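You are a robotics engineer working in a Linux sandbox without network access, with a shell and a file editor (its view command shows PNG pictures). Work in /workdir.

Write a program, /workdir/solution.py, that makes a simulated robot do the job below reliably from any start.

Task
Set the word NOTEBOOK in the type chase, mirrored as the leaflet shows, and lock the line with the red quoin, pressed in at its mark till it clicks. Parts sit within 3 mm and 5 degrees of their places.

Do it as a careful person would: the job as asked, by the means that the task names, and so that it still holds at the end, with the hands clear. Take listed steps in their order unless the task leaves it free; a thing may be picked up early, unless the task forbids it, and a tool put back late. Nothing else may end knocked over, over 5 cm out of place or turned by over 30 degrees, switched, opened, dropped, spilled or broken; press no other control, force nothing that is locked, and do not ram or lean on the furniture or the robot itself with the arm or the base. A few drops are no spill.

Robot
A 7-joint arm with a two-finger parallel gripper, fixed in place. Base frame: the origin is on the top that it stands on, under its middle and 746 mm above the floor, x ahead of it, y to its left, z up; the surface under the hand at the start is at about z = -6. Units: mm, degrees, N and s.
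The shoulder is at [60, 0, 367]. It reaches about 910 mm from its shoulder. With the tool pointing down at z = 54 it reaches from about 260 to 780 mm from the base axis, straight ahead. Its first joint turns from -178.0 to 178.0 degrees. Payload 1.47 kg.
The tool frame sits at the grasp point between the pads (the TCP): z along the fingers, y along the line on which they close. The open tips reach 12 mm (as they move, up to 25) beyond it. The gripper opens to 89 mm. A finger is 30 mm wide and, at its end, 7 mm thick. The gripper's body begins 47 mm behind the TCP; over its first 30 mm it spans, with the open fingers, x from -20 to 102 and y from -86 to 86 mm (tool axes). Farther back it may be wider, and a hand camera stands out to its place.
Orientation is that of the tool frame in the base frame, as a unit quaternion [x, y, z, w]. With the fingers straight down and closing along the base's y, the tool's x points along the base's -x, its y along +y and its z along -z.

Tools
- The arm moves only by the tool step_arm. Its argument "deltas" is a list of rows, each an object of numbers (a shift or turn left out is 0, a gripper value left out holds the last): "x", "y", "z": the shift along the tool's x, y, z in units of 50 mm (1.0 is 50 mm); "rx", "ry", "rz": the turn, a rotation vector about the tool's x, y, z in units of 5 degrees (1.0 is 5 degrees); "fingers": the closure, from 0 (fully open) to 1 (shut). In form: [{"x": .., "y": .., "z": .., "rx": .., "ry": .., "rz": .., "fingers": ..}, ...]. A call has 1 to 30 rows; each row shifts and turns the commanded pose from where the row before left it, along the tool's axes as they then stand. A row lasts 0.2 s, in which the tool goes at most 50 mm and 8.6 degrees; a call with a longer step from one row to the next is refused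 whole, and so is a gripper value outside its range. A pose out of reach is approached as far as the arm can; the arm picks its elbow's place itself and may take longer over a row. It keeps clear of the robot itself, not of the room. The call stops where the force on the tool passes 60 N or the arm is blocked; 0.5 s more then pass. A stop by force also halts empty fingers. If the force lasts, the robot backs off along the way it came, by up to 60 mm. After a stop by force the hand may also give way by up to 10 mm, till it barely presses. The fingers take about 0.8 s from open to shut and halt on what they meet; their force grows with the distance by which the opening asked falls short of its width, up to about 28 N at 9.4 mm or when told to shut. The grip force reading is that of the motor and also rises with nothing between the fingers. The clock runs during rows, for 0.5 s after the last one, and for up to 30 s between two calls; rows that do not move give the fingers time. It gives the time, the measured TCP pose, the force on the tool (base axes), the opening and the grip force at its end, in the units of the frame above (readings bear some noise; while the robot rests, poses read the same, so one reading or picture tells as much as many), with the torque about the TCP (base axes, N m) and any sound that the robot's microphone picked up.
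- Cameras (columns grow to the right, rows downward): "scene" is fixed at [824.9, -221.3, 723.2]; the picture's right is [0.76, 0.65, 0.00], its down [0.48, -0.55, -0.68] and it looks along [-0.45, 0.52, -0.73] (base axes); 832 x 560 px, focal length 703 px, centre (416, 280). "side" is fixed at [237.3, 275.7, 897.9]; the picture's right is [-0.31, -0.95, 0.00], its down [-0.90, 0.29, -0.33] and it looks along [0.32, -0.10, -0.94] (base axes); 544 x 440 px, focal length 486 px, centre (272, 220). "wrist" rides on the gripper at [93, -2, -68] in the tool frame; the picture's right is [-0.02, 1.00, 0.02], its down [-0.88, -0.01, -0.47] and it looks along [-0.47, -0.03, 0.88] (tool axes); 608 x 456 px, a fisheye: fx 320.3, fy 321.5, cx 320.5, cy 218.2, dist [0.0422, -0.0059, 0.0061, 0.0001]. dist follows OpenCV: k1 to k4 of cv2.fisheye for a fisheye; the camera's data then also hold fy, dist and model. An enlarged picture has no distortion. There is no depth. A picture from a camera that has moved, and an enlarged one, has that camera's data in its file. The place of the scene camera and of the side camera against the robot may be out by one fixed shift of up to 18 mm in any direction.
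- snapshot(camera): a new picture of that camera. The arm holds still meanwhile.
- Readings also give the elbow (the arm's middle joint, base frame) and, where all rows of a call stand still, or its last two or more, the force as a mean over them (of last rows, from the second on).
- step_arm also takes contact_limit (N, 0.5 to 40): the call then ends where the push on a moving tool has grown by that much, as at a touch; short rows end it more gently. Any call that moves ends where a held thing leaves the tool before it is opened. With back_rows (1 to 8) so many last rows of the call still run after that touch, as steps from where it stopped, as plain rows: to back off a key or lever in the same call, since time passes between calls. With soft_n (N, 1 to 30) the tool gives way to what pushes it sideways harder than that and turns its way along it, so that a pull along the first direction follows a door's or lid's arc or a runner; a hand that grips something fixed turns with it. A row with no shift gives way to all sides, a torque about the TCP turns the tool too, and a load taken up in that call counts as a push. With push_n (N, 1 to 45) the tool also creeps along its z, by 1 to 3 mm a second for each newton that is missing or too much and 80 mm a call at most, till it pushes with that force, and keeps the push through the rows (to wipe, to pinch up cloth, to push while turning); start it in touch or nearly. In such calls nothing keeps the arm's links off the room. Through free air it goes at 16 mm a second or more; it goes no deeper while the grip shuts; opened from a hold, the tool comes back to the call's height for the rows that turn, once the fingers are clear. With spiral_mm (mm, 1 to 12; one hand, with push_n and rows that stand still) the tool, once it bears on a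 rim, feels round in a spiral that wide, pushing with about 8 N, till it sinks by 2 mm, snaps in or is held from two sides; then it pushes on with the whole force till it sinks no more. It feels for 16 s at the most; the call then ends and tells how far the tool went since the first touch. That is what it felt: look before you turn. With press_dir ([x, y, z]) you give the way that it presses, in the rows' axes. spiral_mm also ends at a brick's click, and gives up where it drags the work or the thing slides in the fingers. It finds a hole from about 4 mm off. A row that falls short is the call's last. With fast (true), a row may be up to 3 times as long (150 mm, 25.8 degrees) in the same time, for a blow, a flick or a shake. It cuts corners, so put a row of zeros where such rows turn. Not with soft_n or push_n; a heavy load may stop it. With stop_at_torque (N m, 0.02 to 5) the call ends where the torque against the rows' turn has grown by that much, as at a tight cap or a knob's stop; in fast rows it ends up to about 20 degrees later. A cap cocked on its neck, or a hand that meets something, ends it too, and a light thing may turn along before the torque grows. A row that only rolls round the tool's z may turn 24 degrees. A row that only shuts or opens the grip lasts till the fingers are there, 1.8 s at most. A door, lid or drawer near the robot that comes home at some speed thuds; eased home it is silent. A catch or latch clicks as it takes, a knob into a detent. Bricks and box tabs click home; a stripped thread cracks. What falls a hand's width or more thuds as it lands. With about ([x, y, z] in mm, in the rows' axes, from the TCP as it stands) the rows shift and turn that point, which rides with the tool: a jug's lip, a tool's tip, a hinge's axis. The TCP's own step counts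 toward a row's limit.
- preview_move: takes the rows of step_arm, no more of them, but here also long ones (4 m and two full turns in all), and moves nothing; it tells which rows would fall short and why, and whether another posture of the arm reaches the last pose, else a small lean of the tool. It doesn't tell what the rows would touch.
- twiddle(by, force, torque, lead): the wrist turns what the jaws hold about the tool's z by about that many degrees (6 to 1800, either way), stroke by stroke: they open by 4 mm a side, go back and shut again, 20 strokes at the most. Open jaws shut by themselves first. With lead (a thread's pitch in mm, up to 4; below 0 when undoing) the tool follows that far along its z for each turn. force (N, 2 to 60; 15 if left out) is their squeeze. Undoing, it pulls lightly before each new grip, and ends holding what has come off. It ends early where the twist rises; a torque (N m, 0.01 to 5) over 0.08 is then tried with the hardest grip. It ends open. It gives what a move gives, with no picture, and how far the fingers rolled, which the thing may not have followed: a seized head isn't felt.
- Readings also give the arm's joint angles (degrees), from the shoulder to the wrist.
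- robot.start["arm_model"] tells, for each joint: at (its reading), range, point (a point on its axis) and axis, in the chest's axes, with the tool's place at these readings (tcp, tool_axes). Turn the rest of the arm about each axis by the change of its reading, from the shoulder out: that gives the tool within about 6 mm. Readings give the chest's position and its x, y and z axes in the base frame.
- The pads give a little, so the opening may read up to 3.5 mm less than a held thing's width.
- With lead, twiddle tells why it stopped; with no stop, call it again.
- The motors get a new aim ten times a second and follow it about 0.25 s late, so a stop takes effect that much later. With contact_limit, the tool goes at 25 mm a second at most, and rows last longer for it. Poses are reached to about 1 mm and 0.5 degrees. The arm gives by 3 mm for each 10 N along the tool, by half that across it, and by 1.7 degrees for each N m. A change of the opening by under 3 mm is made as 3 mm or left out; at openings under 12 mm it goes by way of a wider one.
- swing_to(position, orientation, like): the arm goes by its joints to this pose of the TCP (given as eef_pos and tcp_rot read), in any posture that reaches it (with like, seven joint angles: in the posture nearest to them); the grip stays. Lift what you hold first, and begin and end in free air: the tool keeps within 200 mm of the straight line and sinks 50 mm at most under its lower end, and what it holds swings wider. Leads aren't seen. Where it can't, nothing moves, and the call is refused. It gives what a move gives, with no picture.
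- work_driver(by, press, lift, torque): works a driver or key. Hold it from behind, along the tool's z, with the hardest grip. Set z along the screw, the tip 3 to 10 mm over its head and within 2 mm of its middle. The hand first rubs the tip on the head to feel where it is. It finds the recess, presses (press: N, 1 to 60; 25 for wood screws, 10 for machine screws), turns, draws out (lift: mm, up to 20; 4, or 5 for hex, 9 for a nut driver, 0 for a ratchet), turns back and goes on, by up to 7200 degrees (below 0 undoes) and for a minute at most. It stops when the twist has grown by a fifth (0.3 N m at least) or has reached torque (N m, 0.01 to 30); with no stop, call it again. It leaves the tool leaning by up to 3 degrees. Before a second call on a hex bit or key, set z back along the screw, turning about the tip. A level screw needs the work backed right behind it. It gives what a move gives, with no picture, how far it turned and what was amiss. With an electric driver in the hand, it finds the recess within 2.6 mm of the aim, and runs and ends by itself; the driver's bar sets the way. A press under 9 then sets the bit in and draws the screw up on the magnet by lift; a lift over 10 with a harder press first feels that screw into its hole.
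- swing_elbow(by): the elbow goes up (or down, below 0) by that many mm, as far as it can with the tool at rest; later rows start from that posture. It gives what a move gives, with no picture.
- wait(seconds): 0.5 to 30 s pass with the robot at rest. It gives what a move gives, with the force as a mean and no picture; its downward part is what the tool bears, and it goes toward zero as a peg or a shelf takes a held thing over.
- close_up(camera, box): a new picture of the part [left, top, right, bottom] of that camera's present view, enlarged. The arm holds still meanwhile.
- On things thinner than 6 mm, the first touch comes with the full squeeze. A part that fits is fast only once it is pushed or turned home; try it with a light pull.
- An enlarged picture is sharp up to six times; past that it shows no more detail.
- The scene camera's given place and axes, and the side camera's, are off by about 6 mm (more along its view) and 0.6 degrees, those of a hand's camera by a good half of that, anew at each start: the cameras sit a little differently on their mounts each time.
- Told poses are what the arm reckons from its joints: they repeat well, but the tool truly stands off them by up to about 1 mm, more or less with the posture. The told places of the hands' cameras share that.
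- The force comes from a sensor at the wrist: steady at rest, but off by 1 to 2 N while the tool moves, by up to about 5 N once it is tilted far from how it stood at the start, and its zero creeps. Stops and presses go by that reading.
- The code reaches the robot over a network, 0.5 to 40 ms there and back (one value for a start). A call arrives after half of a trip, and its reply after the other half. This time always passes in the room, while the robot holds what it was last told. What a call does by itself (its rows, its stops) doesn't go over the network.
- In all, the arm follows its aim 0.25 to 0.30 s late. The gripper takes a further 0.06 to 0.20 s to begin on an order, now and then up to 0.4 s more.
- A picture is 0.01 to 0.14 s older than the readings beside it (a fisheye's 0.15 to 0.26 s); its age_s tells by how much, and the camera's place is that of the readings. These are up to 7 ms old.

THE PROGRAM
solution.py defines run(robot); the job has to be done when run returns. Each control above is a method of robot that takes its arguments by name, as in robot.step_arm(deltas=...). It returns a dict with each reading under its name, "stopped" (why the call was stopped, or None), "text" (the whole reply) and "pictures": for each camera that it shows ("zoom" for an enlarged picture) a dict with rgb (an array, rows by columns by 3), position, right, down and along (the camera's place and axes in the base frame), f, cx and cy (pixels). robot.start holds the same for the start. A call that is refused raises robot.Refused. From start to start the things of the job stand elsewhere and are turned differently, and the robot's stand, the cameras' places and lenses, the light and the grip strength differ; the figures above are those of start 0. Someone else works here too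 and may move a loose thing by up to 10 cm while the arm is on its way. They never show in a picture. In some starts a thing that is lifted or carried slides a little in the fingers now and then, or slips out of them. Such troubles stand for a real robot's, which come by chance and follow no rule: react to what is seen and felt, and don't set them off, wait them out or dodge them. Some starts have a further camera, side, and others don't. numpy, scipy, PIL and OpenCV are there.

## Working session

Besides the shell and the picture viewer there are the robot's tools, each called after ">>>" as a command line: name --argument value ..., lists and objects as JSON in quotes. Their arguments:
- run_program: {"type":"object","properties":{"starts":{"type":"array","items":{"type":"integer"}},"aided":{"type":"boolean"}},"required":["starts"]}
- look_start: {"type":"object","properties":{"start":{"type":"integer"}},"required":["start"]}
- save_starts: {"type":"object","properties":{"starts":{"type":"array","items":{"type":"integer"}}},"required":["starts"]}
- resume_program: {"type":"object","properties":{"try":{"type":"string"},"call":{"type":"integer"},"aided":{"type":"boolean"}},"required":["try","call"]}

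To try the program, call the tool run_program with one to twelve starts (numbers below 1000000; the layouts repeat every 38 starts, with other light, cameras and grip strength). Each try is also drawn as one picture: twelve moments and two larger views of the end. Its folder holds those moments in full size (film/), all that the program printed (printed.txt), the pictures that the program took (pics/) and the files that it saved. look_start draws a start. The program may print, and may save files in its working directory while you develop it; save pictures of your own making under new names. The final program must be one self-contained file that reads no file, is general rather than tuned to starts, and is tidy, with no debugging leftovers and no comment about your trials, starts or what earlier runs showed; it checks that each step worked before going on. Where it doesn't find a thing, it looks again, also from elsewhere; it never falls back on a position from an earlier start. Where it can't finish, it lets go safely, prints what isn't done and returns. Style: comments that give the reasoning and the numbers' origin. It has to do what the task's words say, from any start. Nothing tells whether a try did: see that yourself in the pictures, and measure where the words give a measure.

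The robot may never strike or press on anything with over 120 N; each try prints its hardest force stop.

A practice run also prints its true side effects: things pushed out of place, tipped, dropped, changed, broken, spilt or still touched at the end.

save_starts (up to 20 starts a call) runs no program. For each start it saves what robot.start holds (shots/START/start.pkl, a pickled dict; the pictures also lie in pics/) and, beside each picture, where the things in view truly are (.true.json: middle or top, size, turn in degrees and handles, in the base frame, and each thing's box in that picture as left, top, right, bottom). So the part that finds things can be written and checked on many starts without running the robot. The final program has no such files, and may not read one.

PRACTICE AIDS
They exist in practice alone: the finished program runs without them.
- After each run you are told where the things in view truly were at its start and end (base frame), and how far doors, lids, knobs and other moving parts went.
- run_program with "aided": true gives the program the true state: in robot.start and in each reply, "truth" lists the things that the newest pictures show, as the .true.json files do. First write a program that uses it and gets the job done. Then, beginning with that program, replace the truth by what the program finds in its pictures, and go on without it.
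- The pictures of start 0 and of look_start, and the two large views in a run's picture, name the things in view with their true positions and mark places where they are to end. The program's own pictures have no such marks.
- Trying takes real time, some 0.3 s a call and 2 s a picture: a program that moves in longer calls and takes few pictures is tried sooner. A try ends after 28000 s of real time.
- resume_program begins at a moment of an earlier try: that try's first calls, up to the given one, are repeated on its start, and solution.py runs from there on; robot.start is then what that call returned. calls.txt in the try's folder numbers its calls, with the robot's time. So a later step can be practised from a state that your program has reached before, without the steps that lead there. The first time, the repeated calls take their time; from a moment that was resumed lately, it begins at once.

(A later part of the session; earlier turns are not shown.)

>>> run_program --starts '[122,124,125,126,151,2017,2018,2019,2021,2023,2030,2031]' --aided true

```text
start 122: the program ran to its end; ended at 656 s after 512 calls; force stops 0; side effects: none; picture: runs/019_start122/film.png
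truly, at the start (base frame, mm): letter n type middle [453.0, 250.0, 11.0], turned 100.0 degrees; letter o type middle [666.0, 195.0, 21.0], turned -2.0 degrees; letter t type middle [712.0, 129.0, 21.0], turned -2.0 degrees; letter e type middle [186.0, 144.0, 21.0], turned -2.0 degrees; letter b type middle [232.0, 177.0, 21.0], turned 132.0 degrees; letter o type middle [728.0, 358.0, 11.0], turned -61.0 degrees; letter o type middle [601.0, 95.0, 21.0], turned -163.0 degrees; letter k type middle [216.0, 88.0, 10.0], turned -28.0 degrees; locking quoin middle [516.0, 291.0, 8.0], turned 73.0 degrees; letter p type middle [664.0, 131.0, 21.0], turned -2.0 degrees; letter l type middle [282.0, 141.0, 20.0], turned -2.0 degrees; letter d type middle [284.0, 205.0, 20.0], turned -2.0 degrees; leaflet middle [467.0, 426.0, 126.0], turned -1.0 degrees; letter a type middle [188.0, 208.0, 21.0], turned -2.0 degrees
truly, at the end (base frame, mm): letter n type middle [522.0, 137.0, 35.0], turned -2.0 degrees; letter o type middle [434.0, 139.0, 35.0], turned -2.0 degrees; letter t type middle [485.0, 138.0, 35.0], turned -2.0 degrees; letter e type middle [469.0, 138.0, 35.0], turned -2.0 degrees; letter b type middle [453.0, 139.0, 35.0], turned -2.0 degrees; letter o type middle [414.0, 139.0, 35.0], turned -2.0 degrees; letter o type middle [503.0, 137.0, 35.0], turned 178.0 degrees; letter k type middle [394.0, 140.0, 35.0], turned -2.0 degrees; locking quoin middle [375.0, 141.0, 42.0], turned -2.0 degrees; letter l type middle [282.0, 141.0, 20.0], turned -2.0 degrees; letter d type middle [284.0, 205.0, 20.0], turned -2.0 degrees; letter a type middle [188.0, 208.0, 21.0], turned -2.0 degrees; leaflet middle [467.0, 426.0, 126.0], turned -1.0 degrees; letter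 p type middle [664.0, 131.0, 21.0], turned -2.0 degrees
Looking again: K is not where it was.
NOTEBOOK is set and the quoin has clicked home.

start 124: the program ran to its end; ended at 816 s after 662 calls; force stops 0; side effects: none; picture: runs/019_start124/film.png
truly, at the start (base frame, mm): letter n type middle [631.0, 410.0, 12.0], turned 101.0 degrees; letter o type middle [679.0, 288.0, 22.0], turned 31.0 degrees; letter t type middle [721.0, 130.0, 8.0], turned 101.0 degrees; letter e type middle [217.0, 142.0, 12.0], turned -133.0 degrees; letter b type middle [246.0, 281.0, 22.0], turned -3.0 degrees; letter o type middle [778.0, 194.0, 10.0], turned 126.0 degrees; letter o type middle [623.0, 196.0, 22.0], turned -3.0 degrees; letter k type middle [242.0, 218.0, 22.0], turned -3.0 degrees; locking quoin middle [445.0, 295.0, 8.0], turned 145.0 degrees; leaflet middle [399.0, 438.0, 126.0], turned -7.0 degrees; letter d type middle [293.0, 279.0, 21.0], turned -3.0 degrees; letter l type middle [290.0, 215.0, 22.0], turned -3.0 degrees; letter a type middle [198.0, 284.0, 21.0], turned -3.0 degrees
truly, at the end (base frame, mm): letter n type middle [529.0, 204.0, 36.0], turned -3.0 degrees; letter o type middle [442.0, 209.0, 36.0], turned 177.0 degrees; letter t type middle [492.0, 205.0, 36.0], turned -3.0 degrees; letter e type middle [477.0, 207.0, 36.0], turned -3.0 degrees; letter b type middle [461.0, 208.0, 36.0], turned -3.0 degrees; letter o type middle [422.0, 210.0, 36.0], turned -3.0 degrees; letter o type middle [510.0, 204.0, 36.0], turned -3.0 degrees; letter k type middle [403.0, 210.0, 36.0], turned -3.0 degrees; locking quoin middle [384.0, 212.0, 42.0], turned 177.0 degrees; letter l type middle [290.0, 215.0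, 22.0], turned -3.0 degrees; letter d type middle [293.0, 279.0, 21.0], turned -3.0 degrees; letter a type middle [198.0, 284.0, 21.0], turned -3.0 degrees; leaflet middle [399.0, 438.0, 126.0], turned -7.0 degrees; letter p type middle [673.0, 193.0, 22.0], turned 9.0 degrees
NOTEBOOK is set and the quoin has clicked home.

start 125: the program ran to its end; ended at 583 s after 478 calls; force stops 0; side effects: none; picture: runs/019_start125/film.png
truly, at the start (base frame, mm): letter n type middle [649.0, 322.0, 4.0], turned -48.0 degrees; letter o type middle [698.0, 302.0, 4.0], turned 69.0 degrees; letter t type middle [723.0, 219.0, 14.0], turned -95.0 degrees; letter e type middle [245.0, 231.0, 14.0], turned 3.0 degrees; letter b type middle [267.0, 328.0, 3.0], turned -13.0 degrees; letter o type middle [765.0, 377.0, 4.0], turned 128.0 degrees; letter o type middle [624.0, 218.0, 14.0], turned 130.0 degrees; letter k type middle [251.0, 84.0, 4.0], turned -92.0 degrees; locking quoin middle [428.0, 286.0, 1.0], turned 18.0 degrees
truly, at the end (base frame, mm): letter n type middle [542.0, 194.0, 26.0], turned -3.0 degrees; letter o type middle [460.0, 198.0, 26.0], turned 177.0 degrees; letter t type middle [507.0, 196.0, 26.0], turned -3.0 degrees; letter e type middle [492.0, 196.0, 26.0], turned -3.0 degrees; letter b type middle [477.0, 197.0, 26.0], turned -3.0 degrees; letter o type middle [441.0, 198.0, 26.0], turned 177.0 degrees; letter o type middle [524.0, 195.0, 26.0], turned 177.0 degrees; letter k type middle [422.0, 199.0, 26.0], turned -3.0 degrees; locking quoin middle [404.0, 200.0, 33.0], turned -3.0 degrees; letter l type middle [306.0, 203.0, 14.0], turned -3.0 degrees; letter d type middle [310.0, 265.0, 14.0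], turned -4.0 degrees; letter a type middle [213.0, 271.0, 14.0], turned -3.0 degrees; letter p type middle [686.0, 185.0, 14.0], turned -10.0 degrees; leaflet middle [511.0, 483.0, 128.0], turned -2.0 degrees
NOTEBOOK is set and the quoin has clicked home.

start 126: the program ran to its end; ended at 693 s after 555 calls; force stops 0; side effects: none; picture: runs/019_start126/film.png
truly, at the start (base frame, mm): letter n type middle [575.0, 274.0, 17.0], turned 77.0 degrees; letter o type middle [630.0, 242.0, 17.0], turned -4.0 degrees; letter t type middle [678.0, 207.0, 17.0], turned -9.0 degrees; letter e type middle [148.0, 213.0, 17.0], turned -4.0 degrees; letter b type middle [201.0, 274.0, 17.0], turned -4.0 degrees; letter o type middle [746.0, 184.0, 7.0], turned 59.0 degrees; letter o type middle [458.0, 26.0, 7.0], turned -166.0 degrees; letter k type middle [196.0, 146.0, 7.0], turned 72.0 degrees; locking quoin middle [459.0, 336.0, 3.0], turned 110.0 degrees; letter p type middle [625.0, 179.0, 16.0], turned -4.0 degrees; letter l type middle [248.0, 206.0, 17.0], turned -10.0 degrees
truly, at the end (base frame, mm): letter n type middle [481.0, 191.0, 30.0], turned -4.0 degrees; letter o type middle [397.0, 197.0, 30.0], turned -4.0 degrees; letter t type middle [445.0, 193.0, 30.0], turned -4.0 degrees; letter e type middle [430.0, 195.0, 30.0], turned -4.0 degrees; letter b type middle [415.0, 195.0, 30.0], turned -4.0 degrees; letter o type middle [378.0, 198.0, 30.0], turned -4.0 degrees; letter o type middle [462.0, 192.0, 30.0], turned 176.0 degrees; letter k type middle [359.0, 200.0, 30.0], turned -4.0 degrees; locking quoin middle [340.0, 201.0, 36.0], turned 176.0 degrees; letter d type middle [249.0, 270.0, 17.0], turned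 -4.0 degrees; letter l type middle [248.0, 206.0, 17.0], turned -10.0 degrees; leaflet middle [464.0, 477.0, 126.0], turned -7.0 degrees; letter a type middle [153.0, 277.0, 17.0], turned -4.0 degrees; letter p type middle [625.0, 179.0, 16.0], turned -4.0 degrees
Looking again: the fingers did not shut squarely on O.
Looking again: E slipped out of the fingers.
Looking again: O slipped out of the fingers.
NOTEBOOK is set and the quoin has clicked home.

start 151: the program ran to its end; ended at 1087 s after 865 calls; force stops 0; side effects: none; picture: runs/019_start151/film.png
truly, at the start (base frame, mm): letter n type middle [472.0, -29.0, 6.0], turned -83.0 degrees; letter o type middle [656.0, -99.0, 6.0], turned -15.0 degrees; letter t type middle [663.0, -291.0, 2.0], turned -138.0 degrees; letter e type middle [194.0, 81.0, 16.0], turned -39.0 degrees; letter b type middle [324.0, 178.0, 6.0], turned -42.0 degrees; letter o type middle [692.0, -230.0, 4.0], turned 89.0 degrees; letter o type middle [501.0, -137.0, 17.0], turned 80.0 degrees; letter k type middle [248.0, 78.0, 16.0], turned -24.0 degrees; locking quoin middle [414.0, 17.0, 2.0], turned -60.0 degrees; leaflet middle [579.0, 135.0, 128.0], turned -39.0 degrees; letter d type middle [309.0, 69.0, 15.0], turned -39.0 degrees; letter a type middle [235.0, 130.0, 16.0], turned -39.0 degrees; letter l type middle [268.0, 20.0, 15.0], turned -39.0 degrees
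truly, at the end (base frame, mm): letter n type middle [453.0, -129.0, 29.0], turned 141.0 degrees; letter o type middle [387.0, -76.0, 29.0], turned -39.0 degrees; letter t type middle [425.0, -107.0, 29.0], turned -39.0 degrees; letter e type middle [413.0, -97.0, 29.0], turned -39.0 degrees; letter b type middle [402.0, -87.0, 29.0], turned -39.0 degrees; letter o type middle [373.0, -64.0, 29.0], turned -39.0 degrees; letter o type middle [439.0, -117.0, 29.0], turned 141.0 degrees; letter k type middle [358.0, -52.0, 29.0], turned -39.0 degrees; locking quoin middle [344.0, -40.0, 36.0], turned 141.0 degrees; letter d type middle [309.0, 69.0, 15.0], turned -39.0 degrees; letter l type middle [268.0, 20.0, 15.0], turned -39.0 degrees; leaflet middle [579.0, 135.0, 128.0], turned -39.0 degrees; letter p type middle [563.0, -223.0, 16.0], turned -39.0 degrees; letter a type middle [235.0, 130.0, 16.0], turned -39.0 degrees
Looking again: N slipped out of the fingers.
Looking again: E slipped out of the fingers.
Looking again: B slipped out of the fingers.
Looking again: B slipped out of the fingers.
Looking again: O slipped out of the fingers.
NOTEBOOK is set and the quoin has clicked home.

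start 2017: the program ran to its end; ended at 787 s after 635 calls; force stops 0; side effects: none; picture: runs/019_start2017/film.png
truly, at the start (base frame, mm): letter n type middle [663.0, 291.0, 4.0], turned 53.0 degrees; letter o type middle [704.0, 168.0, 14.0], turned 13.0 degrees; letter t type middle [746.0, 51.0, 4.0], turned 20.0 degrees; letter e type middle [225.0, 64.0, 4.0], turned 47.0 degrees; letter b type middle [251.0, 253.0, 14.0], turned -6.0 degrees; letter o type middle [727.0, 269.0, 3.0], turned 11.0 degrees; letter o type middle [499.0, 255.0, 4.0], turned -140.0 degrees; letter k type middle [223.0, 210.0, 14.0], turned -16.0 degrees; locking quoin middle [545.0, 282.0, 1.0], turned 120.0 degrees; letter p type middle [672.0, 143.0, 15.0], turned -6.0 degrees; letter l type middle [290.0, 183.0, 15.0], turned -6.0 degrees
truly, at the end (base frame, mm): letter n type middle [522.0, 161.0, 25.0], turned -6.0 degrees; letter o type middle [505.0, 163.0, 25.0], turned -6.0 degrees; letter t type middle [489.0, 165.0, 25.0], turned -6.0 degrees; letter e type middle [475.0, 166.0, 25.0], turned -6.0 degrees; letter b type middle [461.0, 167.0, 25.0], turned -6.0 degrees; letter o type middle [445.0, 169.0, 25.0], turned -6.0 degrees; letter o type middle [428.0, 171.0, 25.0], turned -6.0 degrees; letter k type middle [411.0, 173.0, 25.0], turned -6.0 degrees; locking quoin middle [394.0, 175.0, 31.0], turned 174.0 degrees; letter d type middle [299.0, 247.0, 14.0], turned -6.0 degrees; letter l type middle [290.0, 183.0, 15.0], turned -6.0 degrees; leaflet middle [442.0, 459.0, 124.0], turned -5.0 degrees; letter p type middle [672.0, 143.0, 15.0], turned -6.0 degrees; letter a type middle [203.0, 258.0, 16.0], turned -6.0 degrees
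Looking again: O is not where it was.
Looking again: O slipped out of the fingers.
Looking again: O slipped out of the fingers.
Looking again: a block slipped out of the fingers.
NOTEBOOK is set and the quoin has clicked home.

start 2018: the program ran to its end; ended at 638 s after 510 calls; force stops 0; side effects: none; picture: runs/019_start2018/film.png
truly, at the start (base frame, mm): letter n type middle [569.0, 445.0, 3.0], turned 61.0 degrees; letter o type middle [634.0, 452.0, 3.0], turned -144.0 degrees; letter t type middle [717.0, 344.0, -1.0], turned -103.0 degrees; letter e type middle [142.0, 258.0, 13.0], turned 5.0 degrees; letter b type middle [146.0, 432.0, 3.0], turned 136.0 degrees; letter o type middle [716.0, 407.0, 2.0], turned -58.0 degrees; letter o type middle [425.0, 190.0, 3.0], turned 130.0 degrees; letter k type middle [190.0, 262.0, 13.0], turned 5.0 degrees; locking quoin middle [440.0, 376.0, -1.0], turned -91.0 degrees; letter d type middle [232.0, 330.0, 14.0], turned 5.0 degrees; letter l type middle [241.0, 267.0, 13.0], turned 15.0 degrees; letter a type middle [136.0, 322.0, 13.0], turned 5.0 degrees; leaflet middle [408.0, 572.0, 122.0], turned 5.0 degrees
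truly, at the end (base frame, mm): letter n type middle [469.0, 290.0, 24.0], turned 5.0 degrees; letter o type middle [390.0, 282.0, 24.0], turned 5.0 degrees; letter t type middle [435.0, 287.0, 24.0], turned 5.0 degrees; letter e type middle [422.0, 285.0, 24.0], turned 5.0 degrees; letter b type middle [407.0, 284.0, 24.0], turned 5.0 degrees; letter o type middle [373.0, 281.0, 24.0], turned -175.0 degrees; letter o type middle [452.0, 289.0, 24.0], turned -175.0 degrees; letter k type middle [355.0, 279.0, 24.0], turned 5.0 degrees; locking quoin middle [338.0, 278.0, 30.0], turned -174.0 degrees; letter l type middle [241.0, 267.0, 13.0], turned 15.0 degrees; letter d type middle [232.0, 330.0, 14.0], turned 5.0 degrees; letter a type middle [136.0, 322.0, 13.0], turned 5.0 degrees; leaflet middle [408.0, 572.0, 122.0], turned 5.0 degrees; letter p type middle [615.0, 301.0, 13.0], turned 11.0 degrees
NOTEBOOK is set and the quoin has clicked home.

start 2019: the program ran to its end; ended at 588 s after 478 calls; force stops 0; side effects: none; picture: runs/019_start2019/film.png
truly, at the start (base frame, mm): letter n type middle [636.0, 283.0, 16.0], turned -150.0 degrees; letter o type middle [553.0, 306.0, 6.0], turned 27.0 degrees; letter t type middle [734.0, 214.0, 16.0], turned -15.0 degrees; letter e type middle [208.0, 200.0, 16.0], turned -2.0 degrees; letter b type middle [252.0, 347.0, 6.0], turned 162.0 degrees; letter o type middle [739.0, 306.0, 5.0], turned 0.0 degrees; letter o type middle [535.0, 228.0, 15.0], turned 15.0 degrees; letter k type middle [256.0, 198.0, 16.0], turned -2.0 degrees; locking quoin middle [451.0, 281.0, 2.0], turned -96.0 degrees; letter l type middle [304.0, 196.0, 15.0], turned -2.0 degrees; letter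 d type middle [307.0, 259.0, 16.0], turned -3.0 degrees; letter p type middle [688.0, 181.0, 15.0], turned 0.0 degrees; letter a type middle [210.0, 264.0, 16.0], turned -2.0 degrees; leaflet middle [453.0, 484.0, 119.0], turned -3.0 degrees
truly, at the end (base frame, mm): letter n type middle [537.0, 190.0, 27.0], turned 178.0 degrees; letter o type middle [520.0, 191.0, 27.0], turned -2.0 degrees; letter t type middle [503.0, 191.0, 27.0], turned -2.0 degrees; letter e type middle [489.0, 192.0, 27.0], turned -2.0 degrees; letter b type middle [474.0, 192.0, 27.0], turned -2.0 degrees; letter o type middle [440.0, 193.0, 27.0], turned 178.0 degrees; letter o type middle [458.0, 193.0, 27.0], turned -2.0 degrees; letter k type middle [422.0, 194.0, 27.0], turned -2.0 degrees; locking quoin middle [405.0, 195.0, 33.0], turned -2.0 degrees; letter d type middle [307.0, 259.0, 16.0], turned -3.0 degrees; letter l type middle [304.0, 196.0, 15.0], turned -2.0 degrees; leaflet middle [453.0, 484.0, 119.0], turned -3.0 degrees; letter p type middle [688.0, 181.0, 15.0], turned 0.0 degrees; letter a type middle [210.0, 264.0, 16.0], turned -2.0 degrees
Looking again: O slipped out of the fingers.
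NOTEBOOK is set and the quoin has clicked home.

start 2021: the program ran to its end; ended at 492 s after 374 calls; force stops 0; side effects: none; picture: runs/019_start2021/film.png
truly, at the start (base frame, mm): letter n type middle [453.0, 312.0, 6.0], turned 78.0 degrees; letter o type middle [631.0, 309.0, 6.0], turned -133.0 degrees; letter t type middle [673.0, 5.0, 6.0], turned 146.0 degrees; letter e type middle [217.0, 135.0, 16.0], turned 4.0 degrees; letter b type middle [245.0, 275.0, 6.0], turned 157.0 degrees; letter o type middle [738.0, 270.0, 16.0], turned -15.0 degrees; letter o type middle [474.0, 226.0, 6.0], turned 78.0 degrees; letter k type middle [266.0, 109.0, 16.0], turned -134.0 degrees; locking quoin middle [384.0, 210.0, 3.0], turned -27.0 degrees; leaflet middle [449.0, 451.0, 122.0], turned 6.0 degrees; letter d type middle [309.0, 206.0, 17.0], turned 4.0 degrees; letter a type middle [213.0, 199.0, 17.0], turned 4.0 degrees; letter l type middle [310.0, 143.0, 18.0], turned 10.0 degrees
truly, at the end (base frame, mm): letter n type middle [543.0, 159.0, 27.0], turned 4.0 degrees; letter o type middle [467.0, 154.0, 27.0], turned -176.0 degrees; letter t type middle [510.0, 158.0, 27.0], turned 4.0 degrees; letter e type middle [497.0, 156.0, 27.0], turned 4.0 degrees; letter b type middle [483.0, 155.0, 27.0], turned 4.0 degrees; letter o type middle [450.0, 153.0, 27.0], turned -176.0 degrees; letter o type middle [526.0, 158.0, 27.0], turned -176.0 degrees; letter k type middle [433.0, 152.0, 27.0], turned 4.0 degrees; locking quoin middle [416.0, 151.0, 33.0], turned -176.0 degrees; letter d type middle [309.0, 206.0, 17.0], turned 4.0 degrees; letter l type middle [310.0, 143.0, 18.0], turned 10.0 degrees; leaflet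 middle [449.0, 453.0, 122.0], turned 5.0 degrees; letter a type middle [213.0, 199.0, 17.0], turned 4.0 degrees; letter p type middle [694.0, 168.0, 18.0], turned 4.0 degrees
NOTEBOOK is set and the quoin has clicked home.

start 2023: the program ran to its end; ended at 653 s after 551 calls; force stops 0; side effects: none; picture: runs/019_start2023/film.png
truly, at the start (base frame, mm): letter n type middle [486.0, -239.0, 12.0], turned 141.0 degrees; letter o type middle [601.0, -314.0, 12.0], turned -42.0 degrees; letter t type middle [625.0, -457.0, 1.0], turned -127.0 degrees; letter e type middle [240.0, -43.0, 12.0], turned -48.0 degrees; letter b type middle [392.0, -5.0, 2.0], turned 10.0 degrees; letter o type middle [603.0, -364.0, 12.0], turned -60.0 degrees; letter o type middle [377.0, -305.0, 2.0], turned -159.0 degrees; letter k type middle [218.0, -97.0, 12.0], turned -167.0 degrees; locking quoin middle [517.0, -162.0, -1.0], turned 92.0 degrees; letter l type middle [274.0, -110.0, 13.0], turned -51.0 degrees; letter d type middle [315.0, -60.0, 12.0], turned -42.0 degrees; letter p type middle [558.0, -361.0, 13.0], turned -42.0 degrees; leaflet middle [551.0, 32.0, 117.0], turned -41.0 degrees; letter a type middle [243.0, 4.0, 13.0], turned -42.0 degrees
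truly, at the end (base frame, mm): letter n type middle [449.0, -261.0, 24.0], turned 138.0 degrees; letter o type middle [389.0, -208.0, 24.0], turned -42.0 degrees; letter t type middle [423.0, -239.0, 24.0], turned -42.0 degrees; letter e type middle [412.0, -229.0, 24.0], turned -42.0 degrees; letter b type middle [402.0, -219.0, 24.0], turned -42.0 degrees; letter o type middle [375.0, -196.0, 24.0], turned 138.0 degrees; letter o type middle [436.0, -250.0, 24.0], turned 138.0 degrees; letter k type middle [362.0, -184.0, 24.0], turned -42.0 degrees; locking quoin middle [348.0, -173.0, 30.0], turned 138.0 degrees; letter l type middle [274.0, -110.0, 13.0], turned -51.0 degrees; letter d type middle [315.0, -60.0, 12.0], turned -42.0 degrees; leaflet middle [551.0, 32.0, 117.0], turned -41.0 degrees; letter a type middle [243.0, 4.0, 13.0], turned -42.0 degrees; letter p type middle [558.0, -361.0, 13.0], turned -42.0 degrees
Looking again: O is not where it was.
NOTEBOOK is set and the quoin has clicked home.

start 2030: the program ran to its end; ended at 557 s after 436 calls; force stops 0; side effects: none; picture: runs/019_start2030/film.png
truly, at the start (base frame, mm): letter n type middle [539.0, -91.0, 1.0], turned -160.0 degrees; letter o type middle [546.0, -181.0, 11.0], turned 57.0 degrees; letter t type middle [625.0, -277.0, 11.0], turned -36.0 degrees; letter e type middle [181.0, -165.0, 1.0], turned 120.0 degrees; letter b type middle [306.0, 89.0, 1.0], turned -117.0 degrees; letter o type middle [633.0, -124.0, 1.0], turned 10.0 degrees; letter o type middle [478.0, -158.0, 11.0], turned 133.0 degrees; letter k type middle [277.0, 44.0, 11.0], turned -47.0 degrees; locking quoin middle [477.0, -63.0, -2.0], turned 10.0 degrees; letter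 p type middle [567.0, -277.0, 11.0], turned -39.0 degrees; letter l type middle [272.0, -35.0, 13.0], turned -39.0 degrees
truly, at the end (base frame, mm): letter n type middle [452.0, -180.0, 22.0], turned 141.0 degrees; letter o type middle [439.0, -169.0, 22.0], turned -39.0 degrees; letter t type middle [427.0, -159.0, 22.0], turned -39.0 degrees; letter e type middle [416.0, -150.0, 22.0], turned -39.0 degrees; letter b type middle [405.0, -142.0, 22.0], turned -39.0 degrees; letter o type middle [379.0, -120.0, 22.0], turned -39.0 degrees; letter o type middle [392.0, -131.0, 22.0], turned 141.0 degrees; letter k type middle [366.0, -109.0, 22.0], turned -40.0 degrees; locking quoin middle [352.0, -98.0, 28.0], turned 140.0 degrees; letter d type middle [313.0, 15.0, 13.0], turned -39.0 degrees; letter l type middle [272.0, -35.0, 13.0], turned -39.0 degrees; leaflet middle [547.0, 120.0, 124.0], turned -40.0 degrees; letter p type middle [567.0, -277.0, 11.0], turned -39.0 degrees; letter a type middle [238.0, 76.0, 12.0], turned -39.0 degrees
NOTEBOOK is set and the quoin has clicked home.

start 2031: the program ran to its end; ended at 500 s after 405 calls; force stops 0; side effects: none; picture: runs/019_start2031/film.png
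truly, at the start (base frame, mm): letter n type middle [634.0, -94.0, 14.0], turned 61.0 degrees; letter o type middle [718.0, -138.0, 4.0], turned 101.0 degrees; letter t type middle [666.0, -369.0, 4.0], turned -161.0 degrees; letter e type middle [319.0, 106.0, 14.0], turned 37.0 degrees; letter b type middle [395.0, 240.0, 4.0], turned 112.0 degrees; letter o type middle [782.0, -187.0, 4.0], turned -137.0 degrees; letter o type middle [442.0, -160.0, 4.0], turned 111.0 degrees; letter k type middle [278.0, 111.0, 14.0], turned 134.0 degrees; locking quoin middle [537.0, 27.0, 0.0], turned 120.0 degrees; leaflet middle [644.0, 142.0, 126.0], turned -44.0 degrees; letter d type middle [390.0, 92.0, 16.0], turned -44.0 degrees; letter l type middle [348.0, 44.0, 14.0], turned -53.0 degrees; letter a type middle [321.0, 159.0, 15.0], turned -44.0 degrees; letter p type middle [622.0, -218.0, 15.0], turned -44.0 degrees
truly, at the end (base frame, mm): letter n type middle [513.0, -111.0, 24.0], turned -44.0 degrees; letter o type middle [458.0, -59.0, 24.0], turned 136.0 degrees; letter t type middle [490.0, -89.0, 24.0], turned -44.0 degrees; letter e type middle [480.0, -80.0, 24.0], turned -44.0 degrees; letter b type middle [470.0, -70.0, 24.0], turned -44.0 degrees; letter o type middle [446.0, -47.0, 24.0], turned -44.0 degrees; letter o type middle [501.0, -100.0, 24.0], turned 136.0 degrees; letter k type middle [434.0, -36.0, 24.0], turned -44.0 degrees; locking quoin middle [422.0, -24.0, 30.0], turned 136.0 degrees; letter d type middle [390.0, 92.0, 16.0], turned -44.0 degrees; letter l type middle [348.0, 44.0, 14.0], turned -53.0 degrees; leaflet middle [644.0, 142.0, 126.0], turned -44.0 degrees; letter p type middle [622.0, -218.0, 15.0], turned -44.0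 degrees; letter a type middle [321.0, 159.0, 15.0], turned -44.0 degrees
NOTEBOOK is set and the quoin has clicked home.
```

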